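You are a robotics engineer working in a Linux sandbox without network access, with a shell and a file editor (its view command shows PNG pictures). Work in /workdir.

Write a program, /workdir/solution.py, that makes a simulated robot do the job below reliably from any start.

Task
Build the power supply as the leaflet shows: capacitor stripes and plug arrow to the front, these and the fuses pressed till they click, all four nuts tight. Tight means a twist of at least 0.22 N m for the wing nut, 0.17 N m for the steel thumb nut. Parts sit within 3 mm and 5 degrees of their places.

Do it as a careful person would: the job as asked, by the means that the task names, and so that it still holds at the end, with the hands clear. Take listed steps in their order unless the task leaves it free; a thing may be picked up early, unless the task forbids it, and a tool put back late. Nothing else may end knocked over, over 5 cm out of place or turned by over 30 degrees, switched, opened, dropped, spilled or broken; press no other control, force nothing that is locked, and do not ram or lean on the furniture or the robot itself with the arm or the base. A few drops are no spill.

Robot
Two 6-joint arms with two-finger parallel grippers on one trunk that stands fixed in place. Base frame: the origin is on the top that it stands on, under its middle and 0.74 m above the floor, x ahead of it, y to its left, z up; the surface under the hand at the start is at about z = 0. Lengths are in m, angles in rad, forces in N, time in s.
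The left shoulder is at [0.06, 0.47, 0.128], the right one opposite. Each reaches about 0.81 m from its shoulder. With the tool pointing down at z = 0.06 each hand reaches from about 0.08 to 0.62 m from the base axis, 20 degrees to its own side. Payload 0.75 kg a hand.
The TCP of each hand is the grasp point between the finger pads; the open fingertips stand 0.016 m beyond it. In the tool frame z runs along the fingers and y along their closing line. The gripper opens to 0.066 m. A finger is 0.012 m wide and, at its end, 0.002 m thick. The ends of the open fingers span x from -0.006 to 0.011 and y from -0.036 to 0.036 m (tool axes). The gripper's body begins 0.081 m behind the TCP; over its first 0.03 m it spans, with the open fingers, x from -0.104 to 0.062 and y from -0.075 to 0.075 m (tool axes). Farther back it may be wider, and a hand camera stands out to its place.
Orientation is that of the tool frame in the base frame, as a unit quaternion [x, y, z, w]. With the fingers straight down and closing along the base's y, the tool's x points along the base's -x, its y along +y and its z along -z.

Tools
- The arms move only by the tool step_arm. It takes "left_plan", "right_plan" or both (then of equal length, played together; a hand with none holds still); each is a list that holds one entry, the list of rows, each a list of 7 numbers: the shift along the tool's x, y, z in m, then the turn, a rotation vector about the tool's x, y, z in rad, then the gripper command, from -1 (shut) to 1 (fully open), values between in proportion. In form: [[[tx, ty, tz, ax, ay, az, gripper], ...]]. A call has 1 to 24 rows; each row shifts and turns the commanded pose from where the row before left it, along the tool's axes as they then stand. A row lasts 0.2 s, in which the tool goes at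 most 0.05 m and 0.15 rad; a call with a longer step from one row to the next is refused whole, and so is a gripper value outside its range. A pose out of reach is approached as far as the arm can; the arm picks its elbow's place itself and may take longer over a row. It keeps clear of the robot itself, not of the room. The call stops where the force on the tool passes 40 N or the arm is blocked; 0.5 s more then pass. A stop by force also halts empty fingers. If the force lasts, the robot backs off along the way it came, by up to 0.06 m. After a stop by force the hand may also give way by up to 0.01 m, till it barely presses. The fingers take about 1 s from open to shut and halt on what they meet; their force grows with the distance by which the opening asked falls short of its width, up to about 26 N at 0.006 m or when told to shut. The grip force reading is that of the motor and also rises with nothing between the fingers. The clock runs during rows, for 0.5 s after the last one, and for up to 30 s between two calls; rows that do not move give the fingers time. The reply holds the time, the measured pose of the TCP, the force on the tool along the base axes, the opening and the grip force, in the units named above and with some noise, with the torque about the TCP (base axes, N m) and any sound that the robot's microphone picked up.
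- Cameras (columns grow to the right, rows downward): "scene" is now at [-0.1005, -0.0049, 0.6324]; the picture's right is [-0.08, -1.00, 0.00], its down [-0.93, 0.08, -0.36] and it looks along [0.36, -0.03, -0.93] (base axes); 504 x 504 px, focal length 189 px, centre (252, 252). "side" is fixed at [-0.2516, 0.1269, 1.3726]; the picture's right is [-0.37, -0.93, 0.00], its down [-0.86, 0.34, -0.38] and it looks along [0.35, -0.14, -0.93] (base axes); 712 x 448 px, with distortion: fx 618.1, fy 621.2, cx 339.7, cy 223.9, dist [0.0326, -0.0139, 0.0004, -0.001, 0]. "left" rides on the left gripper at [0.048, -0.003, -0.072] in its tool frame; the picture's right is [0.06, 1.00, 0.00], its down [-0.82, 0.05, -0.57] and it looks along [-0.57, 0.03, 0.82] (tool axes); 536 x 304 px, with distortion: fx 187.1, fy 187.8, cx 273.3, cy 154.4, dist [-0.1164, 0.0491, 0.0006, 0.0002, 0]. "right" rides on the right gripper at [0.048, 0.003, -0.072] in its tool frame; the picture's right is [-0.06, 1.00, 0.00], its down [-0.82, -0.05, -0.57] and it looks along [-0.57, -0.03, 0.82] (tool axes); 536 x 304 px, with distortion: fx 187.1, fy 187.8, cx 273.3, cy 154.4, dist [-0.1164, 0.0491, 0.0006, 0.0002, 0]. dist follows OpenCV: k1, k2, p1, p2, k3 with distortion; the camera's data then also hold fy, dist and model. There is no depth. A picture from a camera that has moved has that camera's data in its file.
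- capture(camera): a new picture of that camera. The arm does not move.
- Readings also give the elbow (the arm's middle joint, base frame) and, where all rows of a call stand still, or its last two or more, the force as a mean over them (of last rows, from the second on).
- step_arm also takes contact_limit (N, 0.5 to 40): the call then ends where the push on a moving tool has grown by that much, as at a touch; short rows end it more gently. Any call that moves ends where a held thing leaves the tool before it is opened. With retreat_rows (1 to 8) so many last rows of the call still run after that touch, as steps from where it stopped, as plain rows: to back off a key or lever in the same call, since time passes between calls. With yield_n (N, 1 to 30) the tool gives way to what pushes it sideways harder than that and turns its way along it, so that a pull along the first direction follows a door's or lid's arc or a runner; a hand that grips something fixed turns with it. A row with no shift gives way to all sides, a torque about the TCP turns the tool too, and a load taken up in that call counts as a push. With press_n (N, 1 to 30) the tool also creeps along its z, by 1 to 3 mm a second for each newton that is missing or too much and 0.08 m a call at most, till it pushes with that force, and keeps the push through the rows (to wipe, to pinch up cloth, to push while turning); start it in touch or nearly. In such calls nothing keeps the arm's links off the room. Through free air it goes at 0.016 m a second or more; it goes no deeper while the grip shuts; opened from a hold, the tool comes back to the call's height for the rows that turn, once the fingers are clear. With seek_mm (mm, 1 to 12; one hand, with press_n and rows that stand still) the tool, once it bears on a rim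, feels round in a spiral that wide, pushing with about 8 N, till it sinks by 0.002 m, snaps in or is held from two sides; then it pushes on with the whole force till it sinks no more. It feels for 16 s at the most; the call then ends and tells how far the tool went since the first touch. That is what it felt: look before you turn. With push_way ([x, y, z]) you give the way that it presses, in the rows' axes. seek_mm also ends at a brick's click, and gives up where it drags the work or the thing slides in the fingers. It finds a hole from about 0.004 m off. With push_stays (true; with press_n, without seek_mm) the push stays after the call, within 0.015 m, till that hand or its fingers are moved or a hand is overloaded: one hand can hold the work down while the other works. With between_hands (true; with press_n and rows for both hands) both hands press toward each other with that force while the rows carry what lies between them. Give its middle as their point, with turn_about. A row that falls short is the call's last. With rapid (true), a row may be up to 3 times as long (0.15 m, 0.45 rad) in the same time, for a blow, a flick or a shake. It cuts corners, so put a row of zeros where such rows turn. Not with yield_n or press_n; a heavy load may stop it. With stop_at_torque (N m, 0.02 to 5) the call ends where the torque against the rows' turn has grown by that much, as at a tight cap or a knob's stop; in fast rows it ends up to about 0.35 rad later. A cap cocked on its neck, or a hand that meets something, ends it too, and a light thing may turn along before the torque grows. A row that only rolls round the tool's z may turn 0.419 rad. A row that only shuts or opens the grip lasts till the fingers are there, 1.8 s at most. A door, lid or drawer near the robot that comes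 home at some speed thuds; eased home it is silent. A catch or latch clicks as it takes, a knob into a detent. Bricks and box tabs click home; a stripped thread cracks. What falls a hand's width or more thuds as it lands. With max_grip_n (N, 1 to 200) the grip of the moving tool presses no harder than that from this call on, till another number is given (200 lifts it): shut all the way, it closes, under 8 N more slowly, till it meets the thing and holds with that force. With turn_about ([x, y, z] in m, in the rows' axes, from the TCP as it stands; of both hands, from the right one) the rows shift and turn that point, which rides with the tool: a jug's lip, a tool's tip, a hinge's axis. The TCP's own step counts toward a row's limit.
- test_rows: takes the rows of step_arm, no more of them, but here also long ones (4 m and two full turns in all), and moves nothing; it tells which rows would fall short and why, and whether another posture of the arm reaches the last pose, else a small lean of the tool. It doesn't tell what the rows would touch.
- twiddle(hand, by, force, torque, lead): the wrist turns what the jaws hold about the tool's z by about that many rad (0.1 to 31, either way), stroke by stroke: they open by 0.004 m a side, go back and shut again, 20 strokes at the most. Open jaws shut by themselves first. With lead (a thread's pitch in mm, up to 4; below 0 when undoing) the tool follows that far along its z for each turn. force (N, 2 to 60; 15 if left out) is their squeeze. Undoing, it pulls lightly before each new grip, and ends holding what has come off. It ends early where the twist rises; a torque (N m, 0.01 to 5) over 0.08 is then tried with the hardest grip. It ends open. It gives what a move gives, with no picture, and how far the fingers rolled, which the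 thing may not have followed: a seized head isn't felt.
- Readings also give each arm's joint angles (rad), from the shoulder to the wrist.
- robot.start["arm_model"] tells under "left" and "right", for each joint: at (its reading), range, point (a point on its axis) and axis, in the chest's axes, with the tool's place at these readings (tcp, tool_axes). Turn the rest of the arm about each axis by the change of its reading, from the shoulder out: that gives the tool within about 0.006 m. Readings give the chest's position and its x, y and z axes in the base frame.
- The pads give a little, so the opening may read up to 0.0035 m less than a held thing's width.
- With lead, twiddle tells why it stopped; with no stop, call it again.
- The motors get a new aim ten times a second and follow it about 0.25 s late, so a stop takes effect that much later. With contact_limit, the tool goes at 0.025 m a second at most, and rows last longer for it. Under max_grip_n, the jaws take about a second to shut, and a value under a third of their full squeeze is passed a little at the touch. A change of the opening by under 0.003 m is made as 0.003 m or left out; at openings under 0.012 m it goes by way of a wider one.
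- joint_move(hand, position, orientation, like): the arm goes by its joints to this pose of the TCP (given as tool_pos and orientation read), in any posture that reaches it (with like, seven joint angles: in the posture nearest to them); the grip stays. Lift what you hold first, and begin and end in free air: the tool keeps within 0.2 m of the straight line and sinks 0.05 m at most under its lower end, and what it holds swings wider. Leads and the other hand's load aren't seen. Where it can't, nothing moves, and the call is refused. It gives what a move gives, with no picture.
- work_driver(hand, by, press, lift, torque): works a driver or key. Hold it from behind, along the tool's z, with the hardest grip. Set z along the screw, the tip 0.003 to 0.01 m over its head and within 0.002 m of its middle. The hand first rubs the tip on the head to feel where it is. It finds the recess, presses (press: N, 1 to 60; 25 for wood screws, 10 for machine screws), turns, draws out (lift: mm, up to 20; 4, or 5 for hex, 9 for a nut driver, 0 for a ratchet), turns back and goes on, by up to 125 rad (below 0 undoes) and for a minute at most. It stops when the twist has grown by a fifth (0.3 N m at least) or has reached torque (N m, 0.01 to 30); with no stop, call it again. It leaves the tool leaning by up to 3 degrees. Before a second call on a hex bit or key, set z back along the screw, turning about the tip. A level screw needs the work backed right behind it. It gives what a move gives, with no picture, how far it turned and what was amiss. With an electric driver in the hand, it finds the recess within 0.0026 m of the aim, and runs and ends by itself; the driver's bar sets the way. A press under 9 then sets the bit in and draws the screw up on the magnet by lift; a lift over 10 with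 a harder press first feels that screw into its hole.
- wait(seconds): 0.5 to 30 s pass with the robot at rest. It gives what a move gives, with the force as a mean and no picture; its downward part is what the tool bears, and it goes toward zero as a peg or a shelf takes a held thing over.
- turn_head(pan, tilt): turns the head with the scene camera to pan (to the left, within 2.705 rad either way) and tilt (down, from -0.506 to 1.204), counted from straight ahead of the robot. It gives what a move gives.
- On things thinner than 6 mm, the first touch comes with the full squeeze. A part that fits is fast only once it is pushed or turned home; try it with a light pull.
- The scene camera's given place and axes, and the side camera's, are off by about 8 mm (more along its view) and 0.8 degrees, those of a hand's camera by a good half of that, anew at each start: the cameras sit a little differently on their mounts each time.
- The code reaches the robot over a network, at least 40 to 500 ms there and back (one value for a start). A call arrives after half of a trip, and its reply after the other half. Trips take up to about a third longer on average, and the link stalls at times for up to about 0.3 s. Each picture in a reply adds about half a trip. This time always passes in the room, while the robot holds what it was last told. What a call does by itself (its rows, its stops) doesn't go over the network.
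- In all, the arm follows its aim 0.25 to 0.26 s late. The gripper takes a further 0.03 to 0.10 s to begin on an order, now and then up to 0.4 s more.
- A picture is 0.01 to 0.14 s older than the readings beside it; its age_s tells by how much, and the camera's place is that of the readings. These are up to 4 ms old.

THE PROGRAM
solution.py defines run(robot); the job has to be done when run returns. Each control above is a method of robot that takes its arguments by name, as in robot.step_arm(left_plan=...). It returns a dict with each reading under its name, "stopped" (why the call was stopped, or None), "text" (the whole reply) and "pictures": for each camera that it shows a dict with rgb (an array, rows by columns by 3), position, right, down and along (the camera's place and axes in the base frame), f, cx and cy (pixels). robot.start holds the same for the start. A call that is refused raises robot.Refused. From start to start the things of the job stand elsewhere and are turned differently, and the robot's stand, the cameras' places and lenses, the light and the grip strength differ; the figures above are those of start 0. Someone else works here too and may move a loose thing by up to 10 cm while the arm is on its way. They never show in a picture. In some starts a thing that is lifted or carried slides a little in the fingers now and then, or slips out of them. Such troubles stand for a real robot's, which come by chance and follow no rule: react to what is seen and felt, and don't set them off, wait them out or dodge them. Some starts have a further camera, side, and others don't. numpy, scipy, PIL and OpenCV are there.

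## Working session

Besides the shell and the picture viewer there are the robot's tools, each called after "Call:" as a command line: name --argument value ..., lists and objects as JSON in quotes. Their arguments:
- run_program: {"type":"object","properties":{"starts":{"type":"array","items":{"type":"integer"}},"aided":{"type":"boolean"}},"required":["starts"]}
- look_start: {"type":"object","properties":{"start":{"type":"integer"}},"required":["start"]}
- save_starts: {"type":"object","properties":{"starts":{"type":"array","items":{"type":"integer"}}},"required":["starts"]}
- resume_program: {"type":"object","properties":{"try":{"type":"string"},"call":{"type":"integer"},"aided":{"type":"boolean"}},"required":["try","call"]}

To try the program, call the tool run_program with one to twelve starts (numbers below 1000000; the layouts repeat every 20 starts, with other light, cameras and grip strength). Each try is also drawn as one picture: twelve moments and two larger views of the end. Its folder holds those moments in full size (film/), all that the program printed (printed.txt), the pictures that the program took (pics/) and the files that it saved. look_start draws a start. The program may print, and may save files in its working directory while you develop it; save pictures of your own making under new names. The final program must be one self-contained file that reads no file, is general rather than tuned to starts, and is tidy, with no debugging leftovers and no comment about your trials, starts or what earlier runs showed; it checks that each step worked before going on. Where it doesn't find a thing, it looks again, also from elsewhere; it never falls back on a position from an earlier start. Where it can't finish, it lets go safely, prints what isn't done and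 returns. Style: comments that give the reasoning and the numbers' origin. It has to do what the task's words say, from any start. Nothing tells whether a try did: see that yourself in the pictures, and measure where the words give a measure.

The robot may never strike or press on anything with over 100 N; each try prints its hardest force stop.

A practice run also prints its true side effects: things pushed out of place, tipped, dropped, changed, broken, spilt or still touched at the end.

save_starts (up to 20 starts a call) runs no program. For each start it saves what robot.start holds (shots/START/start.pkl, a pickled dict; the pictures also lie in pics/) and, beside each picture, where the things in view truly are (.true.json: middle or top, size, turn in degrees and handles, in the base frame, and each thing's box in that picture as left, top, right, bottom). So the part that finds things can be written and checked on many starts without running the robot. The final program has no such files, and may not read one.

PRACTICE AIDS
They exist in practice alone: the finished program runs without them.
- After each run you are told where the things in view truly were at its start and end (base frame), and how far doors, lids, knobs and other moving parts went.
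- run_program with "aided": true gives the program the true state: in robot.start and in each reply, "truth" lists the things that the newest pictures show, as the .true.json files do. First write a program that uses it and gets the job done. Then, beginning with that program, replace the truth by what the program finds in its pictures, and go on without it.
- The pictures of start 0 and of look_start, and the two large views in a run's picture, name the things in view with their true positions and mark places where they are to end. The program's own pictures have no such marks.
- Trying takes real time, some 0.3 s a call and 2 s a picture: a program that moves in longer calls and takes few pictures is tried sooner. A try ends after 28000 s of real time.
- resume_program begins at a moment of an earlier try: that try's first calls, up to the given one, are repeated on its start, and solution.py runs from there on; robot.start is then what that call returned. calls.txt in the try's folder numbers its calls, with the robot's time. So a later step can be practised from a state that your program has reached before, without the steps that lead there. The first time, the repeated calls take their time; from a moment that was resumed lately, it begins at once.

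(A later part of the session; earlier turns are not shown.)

```bash
cd /workdir && cat src/a_base.py src/b_shape.py src/c_kinds.py src/d_view.py
```

```text
"""Builds the power supply in the leaflet's order.

The arms' readings are off by some mm and degrees, while the holes leave about half a mm of play.
So the hands' cameras measure everything: a model of each part's edges is fitted to the pictures,
and one filter learns from these fits both where the parts are and what the arms' errors are. What
error is left is taken care of by touch: short steps down, and a fresh try where a part stalls.

Every step is checked: a grip by the fingers' opening and a picture, a fit by the depth reached,
a push fit by its click, and a nut by the twist that the wrist bears.
"""
import cv2
import numpy as np
from scipy.spatial.transform import Rotation

# ---------------------------------------------------------------------------------------------
# Poses. Lengths are in mm throughout; only the calls to the robot are in m.
# ---------------------------------------------------------------------------------------------
X, Y, Z = np.eye(3)
DOWN = np.diag([-1.0, 1.0, -1.0])  # fingers straight down, closing along the base's y


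class Failed(Exception):
    """A step that could not be brought to its end."""


def turn(vector):
    return cv2.Rodrigues(np.asarray(vector, float))[0]


def turn_of(matrix):
    return Rotation.from_matrix(matrix).as_rotvec()


def pose(place=(0, 0, 0), axes=np.eye(3)):
    result = np.eye(4)
    result[:3, :3], result[:3, 3] = axes, place
    return result


def inverse(frame):
    return pose(-frame[:3, 3] @ frame[:3, :3], frame[:3, :3].T)


def carry(frame, points):
    """Points given in a frame, in the frame's parent."""
    return np.asarray(points, float) @ frame[:3, :3].T + frame[:3, 3]


def nudged(frame, step):
    """The frame shifted and turned by six numbers along its own axes."""
    return frame @ pose(step[:3], turn(step[3:]))


def raised(frame, height):
    return pose(height * Z) @ frame


def backed(tool, distance):
    return tool @ pose(-distance * Z)


def spun(frame, angle):
    return frame @ pose(axes=turn(Z * angle))


def heading(frame):
    return np.arctan2(frame[1, 0], frame[0, 0])


def wrapped(angle, period=2 * np.pi):
    return (angle + period / 2) % period - period / 2


def length(vectors):
    return np.linalg.norm(vectors, axis=-1)


def unit(vectors):
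    return vectors / (length(vectors)[..., None] + 1e-12)


def dot(a, b):
    return (a * b).sum(-1)


# ---------------------------------------------------------------------------------------------
# What the parts look like.
# ---------------------------------------------------------------------------------------------
# A cue weighs log red, green and blue, so that it does not depend on the exposure. It falls
# from the inner side of an edge to the outer one.
LIGHT = np.array([0.34, 0.33, 0.33])
WARM = np.array([1.0, 0.0, -1.0])  # anything against the blue tray
RED = np.array([1.0, -1.0, 0.0])
GREEN = np.array([-0.3, 1.0, -0.7])
YELLOW = np.array([-0.2, 1.0, -0.8])
ANY, FAR, NEAR = 0, -1, 1  # an edge counts always, or only on the side away from / toward the camera


class Shape:
    """A kind of thing in its own frame (z up): edges to measure it by, solids that hide and block."""

    def __init__(self):
        self.edges = np.zeros((0, 15))  # point, tangent, outward, cue, rod radius, side, curve number
        self.solids = np.zeros((0, 7))  # middle, half sizes, 1 for an upright cylinder / 0 for a box
        self.curves = 0

    def _curve(self, points, tangent, outward, cue, radius, side):
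        rows = np.zeros((len(points), 15))
        rows[:, :3], rows[:, 3:6], rows[:, 6:9] = points, tangent, outward
        rows[:, 9:] = *cue, radius, side, self.curves
        self.edges = np.vstack([self.edges, rows])
        self.curves += 1

    def line(self, a, b, outward, cue, side=ANY, radius=0.0):
        span = np.subtract(b, a, dtype=float)
        points = np.linspace(a, b, int(3 + length(span) / 4))
        self._curve(points, unit(span), outward, cue, radius, side)

    def rod(self, a, b, radius, cue):
        """The two outlines of a cylinder, which move round it with the view."""
        self.line(a, b, 0, cue, radius=radius)
        self.line(b, a, 0, cue, radius=radius)

    def ring(self, middle, radius, cue, side=ANY):
        angle = np.linspace(0, 2 * np.pi, int(14 + 1.5 * radius), endpoint=False)
        outward = np.c_[np.cos(angle), np.sin(angle), 0 * angle]
        self._curve(middle + radius * outward, np.cross(Z, outward), outward, cue, 0, side)

    def frame(self, middle, half_x, half_y, cue, side=ANY, corner=1.5):
        """A level rectangle, without so many mm at each corner."""
        for out, along, reach, half in ((X, Y, half_x, half_y), (Y, X, half_y, half_x)):
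            for sign in (1, -1):
                centre, run = middle + sign * reach * out, (half - corner) * along
                self.line(centre - run, centre + run, sign * out, cue, side)

    def box(self, x, y, half_x, half_y, low, high, is_round=0):
        row = x, y, (low + high) / 2, half_x, half_y, (high - low) / 2, is_round
        self.solids = np.vstack([self.solids, row])

    def drum(self, x, y, radius, low, high):
        self.box(x, y, radius, radius, low, high, 1)

    def seen_from(self, eye):
        """The edge points, their outward directions and which of them count from this eye."""
        point, tangent, outward = self.edges[:, :3], self.edges[:, 3:6], self.edges[:, 6:9]
        radius, side = self.edges[:, 12:13], self.edges[:, 13]
        across = np.cross(tangent, eye - point)
        outward = np.where(radius > 0, unit(across), outward)
        grazing = np.sqrt(np.maximum(1 - (radius / (length(across)[..., None] + 1e-9)) ** 2, 0.1))
        point = point + outward * radius / grazing
        return point, outward, side * dot(eye - point, outward) >= 0


class Kind(Shape):
    """A shape with what is needed to find it and to take it.

    count    how many the leaflet lists
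    rests    heights of its origin over the tray's floor: on its holder, if it has one, and off it
    radius   of a circle round it, seen from above
    period   the turn about z after which it looks the same (0 if it is round)
    width    what the fingers span; they close along its y
    tips     the height in its frame down to which the fingertips go
    face     the height of the face that it is searched by
    marks    (cue, region, other region, contrast): the cue is that much higher in the first region
    """

    def __init__(self, name, count, rests, radius, period, width, tips, face, marks):
        super().__init__()
        self.name, self.count, self.rests, self.radius, self.period = name, count, rests, radius, period
        self.width, self.tips, self.face, self.marks = width, tips, face, marks

    @property
    def top(self):
        return (self.solids[:, 2] + self.solids[:, 5]).max()


def band(inner, outer):
    return lambda x, y: (np.hypot(x, y) >= inner) & (np.hypot(x, y) <= outer)


def patch(half_x, half_y, *middles):
    return lambda x, y: np.any([(abs(x - a) <= half_x) & (abs(y - b) <= half_y) for a, b in middles], 0)


# All dimensions below are the kit's own, measured by fitting these edges to close pictures. The
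# contrasts are typical ones; a search accepts about half of them.
FLOOR = 5.0  # the tray's floor over the table
BOLTS = [(-37, 72), (37, 72)]  # on the chassis, whose origin is the middle of its plate's top
BOLT_TOP = 40.7
BOARD_PLACE = np.array([0.0, -39.0, 14.0])
CORNERS = [(-53, 53), (53, -53), (53, 53), (-53, -53)]  # the board's holes; the first two get the nuts
STUD_TOPS = [24.0, 24.0, 20.5, 20.5]
BOARD_TOP = 1.8  # on the board, whose origin is the middle of its underside
FUSE_CLIPS = [(-27, 22), (-27, -22)]
CAPACITOR_RINGS = [(30, 22), (30, -22)]
PLUG_SOCKET = (-48, -14)


def chassis_kind():
    sides, middle = patch(60, 6, (0, 126), (0, -126)), patch(60, 8, (0, 98), (0, -98))
    kind = Kind("chassis", 1, [9], 140, np.pi, 0, 0, 0, [
        (WARM, middle, sides, 0.7),
        (WARM, patch(6, 90, (64, 0)), patch(5, 90, (90, 0)), 0.7),
        (LIGHT, patch(60, 100, (0, 0)), sides, 0.5)])
    kind.line((76.6, -88, 0), (76.6, 88, 0), X, WARM, FAR)
    kind.line((-76.6, -105, 0), (-76.6, 105, 0), -X, LIGHT, FAR)
    kind.line((-76.5, -105, 20.4), (-76.5, 105, 20.4), -X, LIGHT, NEAR)  # the front panel's top
    for sign in (1, -1):
        kind.line((-55, sign * 111.6, 0), (55, sign * 111.6, 0), sign * Y, WARM, FAR)
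        kind.line((-55, sign * 112, 0), (55, sign * 112, 0), sign * Y, LIGHT, NEAR)
    posts = [(x, y, BOLT_TOP, 2.75) for x, y in BOLTS]
    posts += [(x, y + BOARD_PLACE[1], top, 2.35) for (x, y), top in zip(CORNERS, STUD_TOPS)]
    for x, y, top, radius in posts:
        kind.rod((x, y, 2), (x, y, top - 4), radius, -LIGHT)
        kind.drum(x, y, radius, 0, top)
    kind.box(0, 0, 76.6, 111.6, -9, 0)
    kind.box(-78, 0, 1.5, 112, -9, 20.4)
    kind.box(-94, -25, 15, 65, -9, 10)  # the display and the controls
    return kind


def board_kind():
    kind = Kind("board", 1, [10, 0], 87, 2 * np.pi, 48, 13, BOARD_TOP, [
        (GREEN, patch(4, 45, (55, 0), (-55, 0)), patch(2, 45, (66, 0), (-66, 0)), 0.5),
        (GREEN, patch(45, 4, (0, 55), (0, -55)), patch(45, 2, (0, 66), (0, -66)), 0.5),
        (LIGHT, patch(18, 36, (-38, 0)), patch(18, 36, (30, 0)), 0.4)])
    kind.frame(1.9 * Z, 60.8, 60.8, GREEN, FAR, 4)
    kind.frame(1.0 * Z, 60.8, 60.8, GREEN, NEAR, 4)
    for x, y in CORNERS:
        kind.ring(np.array([x, y, 1.6]), 3.1, -GREEN)
    socket = np.array([*PLUG_SOCKET, 8.8])
    kind.frame(socket, 8.8, 14.8, LIGHT)
    kind.frame(socket, 6.4, 12.4, -LIGHT)
    kind.box(*PLUG_SOCKET, 8.8, 14.8, 0, 8.8)
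    for x, y in CAPACITOR_RINGS:
        kind.ring(np.array([x, y, 6.3]), 15.2, -GREEN, FAR)
        kind.drum(x, y, 15.2, 0, 6.3)
    for x, y in FUSE_CLIPS:
        for end in (y - 12.5, y + 12.5):
            kind.box(x, end, 6.5, 3, 0, 9.6)
            for sign in (1, -1):
                kind.line((x + sign * 6.5, end - 2, 9.6), (x + sign * 6.5, end + 2, 9.6), sign * X, -GREEN, FAR)
    kind.box(0, 0, 60.8, 60.8, 1, BOARD_TOP)
    kind.box(0, 0, 7, 24, 0, 32)  # the heat sink, by which it is carried
    return kind


def washer_kind(name, radius, cue, contrast):
    outside = band(radius + 2, radius + 6)
    kind = Kind(name, 2, [9, 0], radius, 0, 2 * radius, -4, 3, [
        (cue, band(radius - 6, radius - 2), outside, contrast),
        (cue, band(6, 11), outside, contrast)])
    kind.ring(2.9 * Z, radius, cue, FAR)
    kind.ring(2.0 * Z, radius, cue, NEAR)
    kind.ring(2.9 * Z, 3.5, -cue, NEAR)
    kind.drum(0, 0, radius - 0.5, 0, 2.9)
    return kind


def transformer_kind():
    kind = Kind("transformer", 2, [0], 29, 0, 58, 7, 27, [
        (RED, band(16, 24), band(5, 11), 0.7),
        (RED, band(16, 24), band(36, 42), 1.0)])
    kind.ring(27.1 * Z, 3.66, -LIGHT)
    kind.ring(27.1 * Z, 12.9, -WARM)
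    kind.ring(25.7 * Z, 27.6, WARM, FAR)
    kind.ring(20.1 * Z, 29.1, RED, NEAR)  # copper over the yellow band
    kind.drum(0, 0, 29, 0, 20)
    kind.drum(0, 0, 25, 0, 25.7)
    return kind


def wing_nut_kind():
    """Its wings lie along its x. It is taken by the hub: fingers that slide off the wings' ends undo it."""
    tray = patch(8, 3, (0, 12), (0, -12))
    kind = Kind("wing nut", 2, [0], 17, np.pi, 13.6, 3, 9, [
        (LIGHT, band(3.8, 6), band(0, 2.2), 1.0),
        (WARM, band(3.8, 6), tray, 0.6),
        (WARM, patch(4, 1.5, (12, 0), (-12, 0)), tray, 0.35)])
    kind.ring(8.9 * Z, 3.03, -LIGHT)
    kind.ring(8.9 * Z, 6.8, WARM, FAR)
    for end in (1, -1):
        for sign in (1, -1):
            kind.line((end * 8, sign * 1.45, 10.5), (end * 11, sign * 1.45, 15.5), sign * Y, WARM)
            kind.line((end * 12, sign * 1.45, 16.7), (end * 15, sign * 1.45, 16.7), sign * Y, WARM)
        kind.box(end * 14.3, 0, 2.7, 1.45, 9, 16.7)
        kind.box(end * 9, 0, 2.7, 1.45, 3, 10)
    kind.drum(0, 0, 6.8, 0, 8.9)
    return kind


def spacer_kind():
    kind = Kind("spacer", 4, [0], 6.5, 0, 13, 2.5, 14, [
        (LIGHT, band(3.5, 5.7), band(0, 2), 1.0),
        (LIGHT, band(3.5, 5.7), band(8, 11), 0.6)])
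    kind.ring(14 * Z, 2.8, -LIGHT)
    kind.ring(14 * Z, 6.55, WARM, FAR)
    kind.ring(0.2 * Z, 6.55, WARM, NEAR)
    kind.drum(0, 0, 6.5, 0, 14)
    return kind


def thumb_nut_kind():
    kind = Kind("thumb nut", 2, [0], 12, 0, 24, 3, 14, [
        (LIGHT, band(4, 10), band(0, 1.8), 1.0),
        (WARM, band(8, 10.5), band(14, 18), 0.6)])
    kind.ring(14 * Z, 2.52, -LIGHT)
    kind.ring(14 * Z, 11.6, WARM)
    kind.drum(0, 0, 11.6, 0, 14)
    return kind


def fuse_kind():
    glass, beside = patch(8, 2, (0, 0)), patch(7, 1.5, (0, 6), (0, -6))
    kind = Kind("fuse", 2, [11, 3], 16, np.pi, 6, -4.5, 1, [
        (LIGHT, glass, beside, 0.45),
        (WARM, glass, beside, 0.5),
        (GREEN, glass, beside, 0.16),  # unlike its pink cradle
        (LIGHT, patch(2, 2, (13, 0), (-13, 0)), patch(2, 2, (20, 0), (-20, 0)), 0.5)])
    kind.rod((-15, 0, 0), (15, 0, 0), 2.8, LIGHT)
    for sign in (1, -1):
        for end, side in ((15.9, FAR), (16.5, NEAR)):  # the near end shows its face, and so looks longer
            kind.line((sign * end, -1.2, 2.8), (sign * end, 1.2, 2.8), sign * X, LIGHT, side)
    kind.box(0, 0, 15.9, 2, -3, 2)
    return kind


def capacitor_kind():
    """Its stripe is on its -x side, so it is the right way round when it lies along the board's axes."""
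    kind = Kind("capacitor", 2, [0], 12.5, 2 * np.pi, 25, 24, 40, [
        (LIGHT, band(0, 8.5), band(10.5, 12.2), 0.7),
        (WARM, band(0, 8.5), band(10.5, 12.2), 0.6),
        (LIGHT, patch(1, 2.5, (-11, 0)), band(10.5, 12.2), 0.6)])
    kind.ring(40 * Z, 9.65, LIGHT)
    kind.ring(39.5 * Z, 12.3, -LIGHT, FAR)
    kind.rod((0, 0, 9), (0, 0, 37), 12.3, -LIGHT)
    for sign in (1, -1):
        kind.line((-11.2, sign * 5.45, 9), (-11.2, sign * 5.45, 35), sign * Y, WARM)
    kind.drum(0, 0, 12.3, 0, 39.5)
    return kind


def plug_kind():
    """Its arrow points along its -x."""
    body = patch(4, 2, (0, 8.5), (0, -8.5))
    kind = Kind("plug", 1, [0], 13.5, 2 * np.pi, 24, 10, 22, [
        (RED, body, band(19, 23), 1.0),
        (RED, body, patch(2, 1.5, (1, 0)), 0.6),
        (RED, patch(1, 1, (-3, 3.2), (-3, -3.2)), patch(1, 1, (2.7, 3), (2.7, -3)), 0.45)])
    kind.frame(22 * Z, 5.7, 11.75, RED, FAR)
    kind.frame(0.4 * Z, 5.7, 11.75, RED, NEAR)
    arrow = np.array([[-4.5, 0, 22], [3.85, -5, 22], [3.85, 5, 22]])
    for a, b in zip(arrow, np.roll(arrow, -1, 0)):
        kind.line(a + 0.15 * (b - a), b - 0.15 * (b - a), unit(np.cross(b - a, Z)), -RED)
    kind.box(0, 0, 5.7, 11.75, 0, 22)
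    return kind


CHASSIS, BOARD, TRANSFORMER = chassis_kind(), board_kind(), transformer_kind()
PAD, DISC = washer_kind("pad", 26, RED, 1.2), washer_kind("clamp disc", 23, YELLOW, 0.9)
WING_NUT, THUMB_NUT, SPACER = wing_nut_kind(), thumb_nut_kind(), spacer_kind()
FUSE, CAPACITOR, PLUG = fuse_kind(), capacitor_kind(), plug_kind()
# The most telling kinds are searched first, and their places are then ruled out for the others.
LOOSE_KINDS = [BOARD, TRANSFORMER, PAD, DISC, PLUG, THUMB_NUT, CAPACITOR, WING_NUT, SPACER, FUSE]

# A finger as its hand's camera sees it, in the tool's frame with y counted from its inner face.
FINGER_OUTLINE = np.array([[-34, 9, -66], [-19.7, 5.3, -30.7], [-1.8, 0.4, 17.1], [6.6, 1.5, 18.2],
                           [14.3, 17.8, -18], [20.5, 25, -36], [22, 90, -36], [-34, 90, -66]])
TIP = 16.0  # the fingertips stand so far beyond the TCP


# ---------------------------------------------------------------------------------------------
# Pictures.
# ---------------------------------------------------------------------------------------------
class View:
    """One picture with its lens; a hand's picture also keeps the arm's state."""

    def __init__(self, picture, arm=None):
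        self.rgb = picture["rgb"].astype(np.float32)
        self.focal = np.array([picture["f"], picture.get("fy", picture["f"])])
        self.centre = np.array([picture["cx"], picture["cy"]]) - 0.5  # pixel middles are whole numbers
        self.bend = picture.get("dist", np.zeros(5))
        axes = np.array([picture["right"], picture["down"], picture["along"]]).T
        self.told = pose(1000 * np.asarray(picture["position"]), turn(turn_of(axes)))
        self.arm, self.fingers = arm, None
        if arm:
            self.joints, self.opening = arm.joints, arm.opening

    def locate(self):
        """Takes the joints from the camera's told place, which is newer than the last readings."""
        self.joints = self.arm.solve(self.told @ inverse(self.arm.told_mount), self.joints, true=False)
        self.fingers = None

    def pixels(self, points):
        """Where points of the camera's frame lie in the picture (OpenCV's lens model)."""
        k1, k2, p1, p2, k3 = self.bend
        depth = np.maximum(points[..., 2], 1.0)
        x, y = points[..., 0] / depth, points[..., 1] / depth
        r = x * x + y * y
        gain = 1 + r * (k1 + r * (k2 + r * k3))
        bent = [x * gain + 2 * p1 * x * y + p2 * (r + 2 * x * x), y * gain + p1 * (r + 2 * y * y) + 2 * p2 * x * y]
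        return np.stack(bent, -1) * self.focal + self.centre

    def colours(self, pixels):
        grid = np.clip(pixels, -9, 9999).astype(np.float32)
        return np.maximum(cv2.remap(self.rgb, grid, None, cv2.INTER_CUBIC, borderMode=cv2.BORDER_REPLICATE), 0)

    def blackness(self, pixels):
        """1 in and beside wide black patches, which mostly are the robot's own arms, and else 0."""
        wide = cv2.erode((self.rgb.max(2) < 55).astype(np.uint8), np.ones((5, 5)))
        return cv2.remap(cv2.dilate(wide, np.ones((13, 13))), pixels.astype(np.float32), None, cv2.INTER_NEAREST)

    @staticmethod
    def _cell(points):
        """A cell of a 900 x 600 raster without lens bend, in which the fingers' edges are straight."""
        return np.round(points[..., :2] / np.maximum(points[..., 2:], 1.0) * 200 + (450, 300)).astype(np.int32)

    def shows(self, points, pixels):
        """Which points of the camera's frame are inside the picture and clear of the fingers."""
        size = np.array(self.rgb.shape[1::-1])
        clear = (points[..., 2] > 15) & (pixels > 3).all(-1) & (pixels < size - 4).all(-1)
        if self.arm:
            if self.fingers is None:
                self.fingers = np.zeros((600, 900), np.uint8)
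                for sign in (1, -1):
                    outline = (FINGER_OUTLINE + Y * self.opening / 2) * (1, sign, 1)
                    corners = [self._cell(carry(inverse(self.arm.mount()), outline))]
                    cv2.fillPoly(self.fingers, corners, 1)
                    cv2.polylines(self.fingers, corners, True, 1, 5)  # the blur reaches 2 px farther
            cell = np.clip(self._cell(points), 0, (899, 599))
            clear &= self.fingers[cell[..., 1], cell[..., 0]] == 0
        return clear

    def edge_offsets(self, pixels, normals, cues, reach):
        """Per point, how far along its normal the edge with its cue lies, and whether there is one."""
        steps = np.arange(-reach - 2.5, reach + 2.51, 0.5)
        strip = self.colours(pixels[:, None] + normals[:, None] * steps[:, None])
        cue = dot(np.log(strip + 12), cues[:, None])  # 12 grey levels keep the grain of black in bounds
        fall = cue[:, 3:-7] - cue[:, 7:-3]
        sharp = length(strip[:, 4:-6] - strip[:, 6:-4])
        merit = np.maximum(fall, 0) * np.sqrt(sharp) * np.exp(-0.5 * (steps[5:-5] / reach) ** 2)
        best, each = merit.argmax(1), np.arange(len(pixels))
        # To a fraction of a pixel: the centroid of the slope of the colour that changes there.
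        near = strip[each[:, None], best[:, None] + np.arange(1, 10)]
        slope = dot(near[:, :-2] - near[:, 2:], unit(near[:, 2] - near[:, 6])[:, None])
        weight = np.maximum(slope - 0.4 * slope.max(1, keepdims=True), 0) + 1e-9
        offset = steps[best + 5] + weight @ np.arange(-1.5, 1.6, 0.5) / weight.sum(1)
        return offset, (fall[each, best] > 0.09) & (slope.max(1) > 7)

    def edge_strengths(self, pixels, normals):
        """Per point, from -1 to 1, how much more the colour changes along its normal than across it.

        This needs no cue, so it also serves where the background is unknown and metal mirrors it.
        """
        ways = np.stack([normals, normals[:, ::-1] * (1, -1)], 1)
        ahead, behind = (np.log(self.colours(pixels[:, None] + sign * 0.9 * ways) + 12) for sign in (1, -1))
        along, across = length(ahead - behind).T
        return (along - across) / (along + across + 0.4)
```

```bash
cd /workdir && cat src/e_arm.py
```

```text
# ---------------------------------------------------------------------------------------------
# The arms.
# ---------------------------------------------------------------------------------------------
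MOVING = [0, 1, 3, 4, 5, 6]  # the third of the seven readings is not a joint
# What makes the true hand differ from the read one, with its likely size: the zeros of the six
# joints, the shift and turn of the camera on its mount, and the shift and tilt of the arm's foot.
ERROR_SPREAD = np.array([0.015, 0.008, 0.006, 0.04, 0.04, 0.04, 4, 4, 6, 0.006, 0.006, 0.006,
                         8, 4, 3, 0.006, 0.006, 0.0001])
STIFFNESS = np.array([290, 290, 240, 100, 100, 30.0])  # N m / rad, from force readings against lag
SCATTER = np.array([1.3, 1.9, 2.6, 1.9, 3.4, 2.0]) / 1000  # rad, of where each joint stops after like moves


class Arm:
    """Moves the true tool, given what is known of the errors, in spite of the joints' friction."""

    def __init__(self, robot, hand):
        self.robot, self.hand = robot, hand
        start, model = robot.start, robot.start["arm_model"][hand]
        chest = pose(1000 * np.array(start["chest position"]), turn(turn_of(np.transpose(start["chest axes"]))))
        self.zero, self.limits = np.array(model["at"])[MOVING], np.array(model["range"])[MOVING]
        self.points = carry(chest, 1000 * np.array(model["point"])[MOVING])
        self.axes = unit(np.array(model["axis"])[MOVING]) @ chest[:3, :3].T
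        self.end = chest @ pose(1000 * np.array(model["tcp"]), turn(turn_of(np.transpose(model["tool_axes"]))))
        self.clockwise = np.sign(self.axes[5] @ self.end[:3, 2])  # the way of the last joint that tightens a nut
        self.errors = np.zeros(18)
        self.slot = None  # where its errors lie in the world's covariance
        self.joints = self.zero.copy()
        self.aim = None  # the commanded joints; the robot doesn't tell them
        self.friction = np.ones(6)  # relative to the typical one
        self.sense = np.zeros(6)  # the way each joint was last driven
        self.lag_doubt = np.diag(np.repeat([0, 0.25 ** 2], 6))  # covariance of commanded pose and friction
        self.push = 0.0  # N, with which the tool is to bear down; below 0 for a load
        self.grip = 1.0
        self.first_rows = []  # to be played ahead of the next move
        self.clicked = False  # set by a click that is heard
        self.mounts = []
        self.read(start)
        self.lose_aim()

    # Kinematics

    def chain(self, joints):
        """The tool's pose, the joints' axes and points on them, without errors."""
        axes, points, frame = np.zeros((6, 3)), np.zeros((6, 3)), np.eye(4)
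        for i, (axis, point) in enumerate(zip(self.axes, self.points)):
            axes[i], points[i] = frame[:3, :3] @ axis, carry(frame, point)
            spin = turn(axis * (joints[i] - self.zero[i]))
            frame = frame @ pose(point - spin @ point, spin)
        return frame @ self.end, axes, points

    def foot(self):
        tilt, shoulder = turn(self.errors[15:]), self.points[1]
        return pose(shoulder - tilt @ shoulder + self.errors[12:15], tilt)

    def tool(self, joints=None):
        """The true pose of the tool at these readings of the joints, or at the present ones."""
        return self.foot() @ self.chain((self.joints if joints is None else joints) + self.errors[:6])[0]

    def mount(self):
        """The true pose of the camera in the tool's frame."""
        told = self.told_mount
        return pose(told[:3, 3] + self.errors[6:9], turn(self.errors[9:12]) @ told[:3, :3])

    def jacobian(self, joints, point):
        """The shift of a point that rides on the tool, and the tool's turn, per turn of each joint."""
        _, axes, points = self.chain(joints + self.errors[:6])
        axes = axes @ self.foot()[:3, :3].T
        return np.vstack([np.cross(axes, point - carry(self.foot(), points)).T, axes.T])

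    def error_jacobian(self, joints, point):
        """The same for a point that rides on the camera, per change of each of the 18 errors."""
        tool, none = self.tool(joints), np.zeros((3, 3))
        axes, eye = tool[:3, :3], carry(tool, self.mount()[:3, 3])
        return np.hstack([self.jacobian(joints, point), np.block([
            [axes, np.cross(axes.T, point - eye).T, np.eye(3), np.cross(np.eye(3), point - self.points[1]).T],
            [none, axes, none, np.eye(3)]])])

    def solve(self, target, joints, true=True):
        """The joint readings, near the given ones, that bring the true (or the read) tool to a pose."""
        offsets = self.errors[:6] if true else 0
        target = inverse(self.foot()) @ target if true else target
        joints = joints + offsets
        for _ in range(40):
            frame, axes, points = self.chain(joints)
            miss = np.r_[target[:3, 3] - frame[:3, 3], turn_of(target[:3, :3] @ frame[:3, :3].T)]
            step = np.linalg.solve(np.vstack([np.cross(axes, frame[:3, 3] - points).T, axes.T]), miss)
            joints = joints + step / max(1, abs(step).max() / 0.4)
            if abs(step).max() < 1e-4:
                return joints - offsets
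        raise Failed(f"out of the {self.hand} arm's reach")

    def posture(self, target):
        """The joints for a pose, with the wrist's roll wound into its range."""
        joints = self.solve(target, self.joints)
        joints[5] = wrapped(joints[5])
        if (joints < self.limits[:, 0] + 0.06).any() or (joints > self.limits[:, 1] - 0.06).any():
            raise Failed(f"out of the {self.hand} arm's reach")
        return joints

    # Readings

    def read(self, reply):
        def get(name):
            return np.array(reply[f"{self.hand}_{name}"], float)

        self.reply = self.listen(reply)
        self.told = pose(1000 * get("tool_pos"), Rotation.from_quat(get("orientation")).as_matrix())
        # The angles are rounded to 1 mrad, half a mm at the tool; the tool's pose refines them.
        coarse = get("joint angles")[MOVING]
        frame, axes, points = self.chain(coarse)
        weight = np.repeat([1 / 0.05, 1 / 0.0008], 3)
        slope = np.vstack([np.cross(axes, frame[:3, 3] - points).T, axes.T]) * weight[:, None]
        miss = np.r_[self.told[:3, 3] - frame[:3, 3], turn_of(self.told[:3, :3] @ frame[:3, :3].T)] * weight
        self.joints = coarse + np.linalg.solve(slope.T @ slope + np.eye(6) / 0.0004 ** 2, slope.T @ miss)
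        self.force = get("mean force" if f"{self.hand}_mean force" in reply else "contact_force")
        self.torque = get("torque")
        self.opening = 1000 * float(get("grip_width"))

    def listen(self, reply):
        self.clicked |= any(sound in str(reply.get("heard")) for sound in ("snap", "click"))
        return reply

    def touches(self):
        """Whether the tool bears on something. On the way down through free air, friction reads as 1 to 3 N."""
        return self.force[2] - min(self.push, 0) > 3.5

    def wound(self):
        """How far the wrist is rolled from the middle of its range, the way that tightens a nut."""
        return self.clockwise * self.joints[5]

    def look(self):
        view = View(self.listen(self.robot.capture(camera=self.hand))["pictures"][self.hand], self)
        # The camera's told place on the hand: readings are rounded, so all pictures so far are averaged.
        self.mounts.append(inverse(self.told) @ view.told)
        if len(self.mounts) <= SURVEY_VIEWS:
            mean = np.mean(self.mounts, 0)
            self.told_mount = pose(mean[:3, 3], turn(turn_of(mean[:3, :3])))
        return view

    # Motion

    def lag(self, joints):
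        """How far each joint's command leads it (rad): for the sag, and for the friction against either way.

        Both were fitted to readings in free air. The shoulder's grow with the weight's lever, for
        which the reaches of elbow and wrist stand.
        """
        frame, axes, points = self.chain(joints)
        lever = (points[2] + points[4] - 2 * points[1]) @ np.cross(axes[1], Z) / 1000
        sag = np.array([0, 3.3 - 28.6 * lever, -4, 0, 0, 0])
        sag -= self.push * np.cross(axes, frame[:3, 3] - points)[:, 2] / STIFFNESS
        return sag / 1000, np.array([2.5, 5.2 + 13.7 * lever, 6.3, 1.8, 3.9, 2.6]) / 1000

    def command(self, joints, sense):
        sag, friction = self.lag(joints)
        return joints + sag + friction * self.friction * sense

    def send(self, aims, rest=0):
        """Plays commanded joints, one per row, then so many still rows. Tells whether all were played."""
        rows, last = [], self.chain(self.aim)[0]
        for aim in aims:
            frame = self.chain(aim)[0]
            step = inverse(last) @ frame
            shift, spin = step[:3, 3], turn_of(step[:3, :3])
            parts = int(max(length(shift) / 49, length(spin) / 0.149)) + 1  # a row's limits
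            for part in range(parts):
                rows.append([*(shift / parts / 1000) @ turn(spin * part / parts), *spin / parts, self.grip])
            last, self.aim = frame, aim.copy()
        return self.play(rows + [[0, 0, 0, 0, 0, 0, self.grip]] * rest)

    def play(self, rows, **options):
        rows, self.first_rows = self.first_rows + rows, []
        for first in range(0, len(rows), 24):
            plan = [[float(number) for number in row] for row in rows[first:first + 24]]
            self.read(self.robot.step_arm(**{f"{self.hand}_plan": [plan]}, **options))
            if self.reply["stopped"] or "out of reach" in self.reply["text"]:
                self.lose_aim()
                return False
        return True

    def lose_aim(self):
        """After a stop the robot commands about the pose that it is in."""
        self.sense = np.zeros(6)
        self.aim = self.command(self.joints, self.sense)
        slope = self.jacobian(self.joints, np.zeros(3)) * (0.002, 0.01, 0.006, 0.003, 0.005, 0.005)
        self.lag_doubt[:6, :6] += slope @ slope.T

    def follow(self, path, rest=0):
        """Drives the joints along a path. Each command leads by the friction against the way ahead."""
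        path = np.array([self.joints, *path])
        senses, sense = [], self.sense
        for i in range(1, len(path)):
            ahead = path[min(i + 1, len(path) - 1)] - path[max(i - 2, 0)]
            sense = np.where(abs(ahead) > 0.0012, np.sign(ahead), 0.5 * sense)
            senses.append(sense)
        aims = [self.command(joints, sense) for joints, sense in zip(path[1:], senses)]
        if abs(senses[0] - self.sense)[1:3].max() > 0.6:
            # The big joints' slack is taken up first, or the wrist would swing out before they start.
            aims.insert(0, self.command(path[0], 0.8 * senses[0]))
        self.sense = sense
        done = self.send(aims, rest)
        if done and self.push <= 0 and not self.touches():
            self.learn(path)
        return done

    def learn(self, path):
        """Corrects aim and friction by where the joints came to rest (a Kalman filter).

        Rows are steps from the last commanded pose, so an error in that pose stays one rigid shift and turn.
        """
        twist = self.jacobian(self.joints, np.zeros(3))
        drift = twist * (0.0006 + 0.002 * min(abs(path[-1] - path[0])[:5].max(), 1))
        self.lag_doubt[:6, :6] += drift @ drift.T
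        friction = self.lag(self.joints)[1]
        driven = (([self.joints, path[-1]] - path[0]) * self.sense > 0.004).any(0) & (abs(self.sense) == 1)
        miss = self.aim - self.command(self.joints, self.sense)
        slope = np.hstack([np.linalg.inv(twist), np.diag(friction * self.sense)])
        expected = slope @ self.lag_doubt @ slope.T + np.diag((SCATTER + ~driven * friction) ** 2)
        gain = self.lag_doubt @ slope.T @ np.linalg.inv(expected)
        self.lag_doubt -= gain @ expected @ gain.T
        self.aim -= slope[:, :6] @ gain[:6] @ miss
        self.friction = np.clip(self.friction + gain[6:] @ miss, 0.4, 2)

    def path(self, targets, step):
        """Joints along straight lines through true tool poses, so many mm apart."""
        path = [self.joints]
        for target in targets:
            first, last = path[-1], self.posture(target)
            start = self.tool(first)[:3, 3]
            count = int(max(length(target[:3, 3] - start) / step, length(last - first) / 0.135)) + 1
            for share in np.arange(1, count) / count:
                guess = first + share * (last - first)
                between = pose(start + share * (target[:3, 3] - start), self.tool(guess)[:3, :3])
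                path.append(self.solve(between, guess))
            path.append(last)
        return path[1:]

    def move(self, *targets, step=35, rest=0):
        return self.follow(self.path(targets, step), rest)

    def roll(self, angle, pace=0.4, rest=0, **options):
        """Turns the last joint alone, above 0 clockwise from above. Tells whether it went all the way."""
        count = int(abs(angle) / pace) + 1
        self.aim[5] += self.clockwise * angle
        return self.play([[0, 0, 0, 0, 0, step, self.grip] for step in [angle / count] * count + [0] * rest], **options)

    def relax(self, rest=0):
        """Takes the lead out of the command, so that the tool bears on nothing and gives way to all sides."""
        self.push, self.sense = 0.0, np.zeros(6)
        return self.send([self.command(self.joints, self.sense)], rest)

    def set_opening(self, opening, wait=True):
        """Takes effect with the next move, which may wait for the fingers."""
        self.grip = float(np.clip(opening / 33 - 1, -1, 1))
        self.first_rows = [[0, 0, 0, 0, 0, 0, self.grip]] * wait
```

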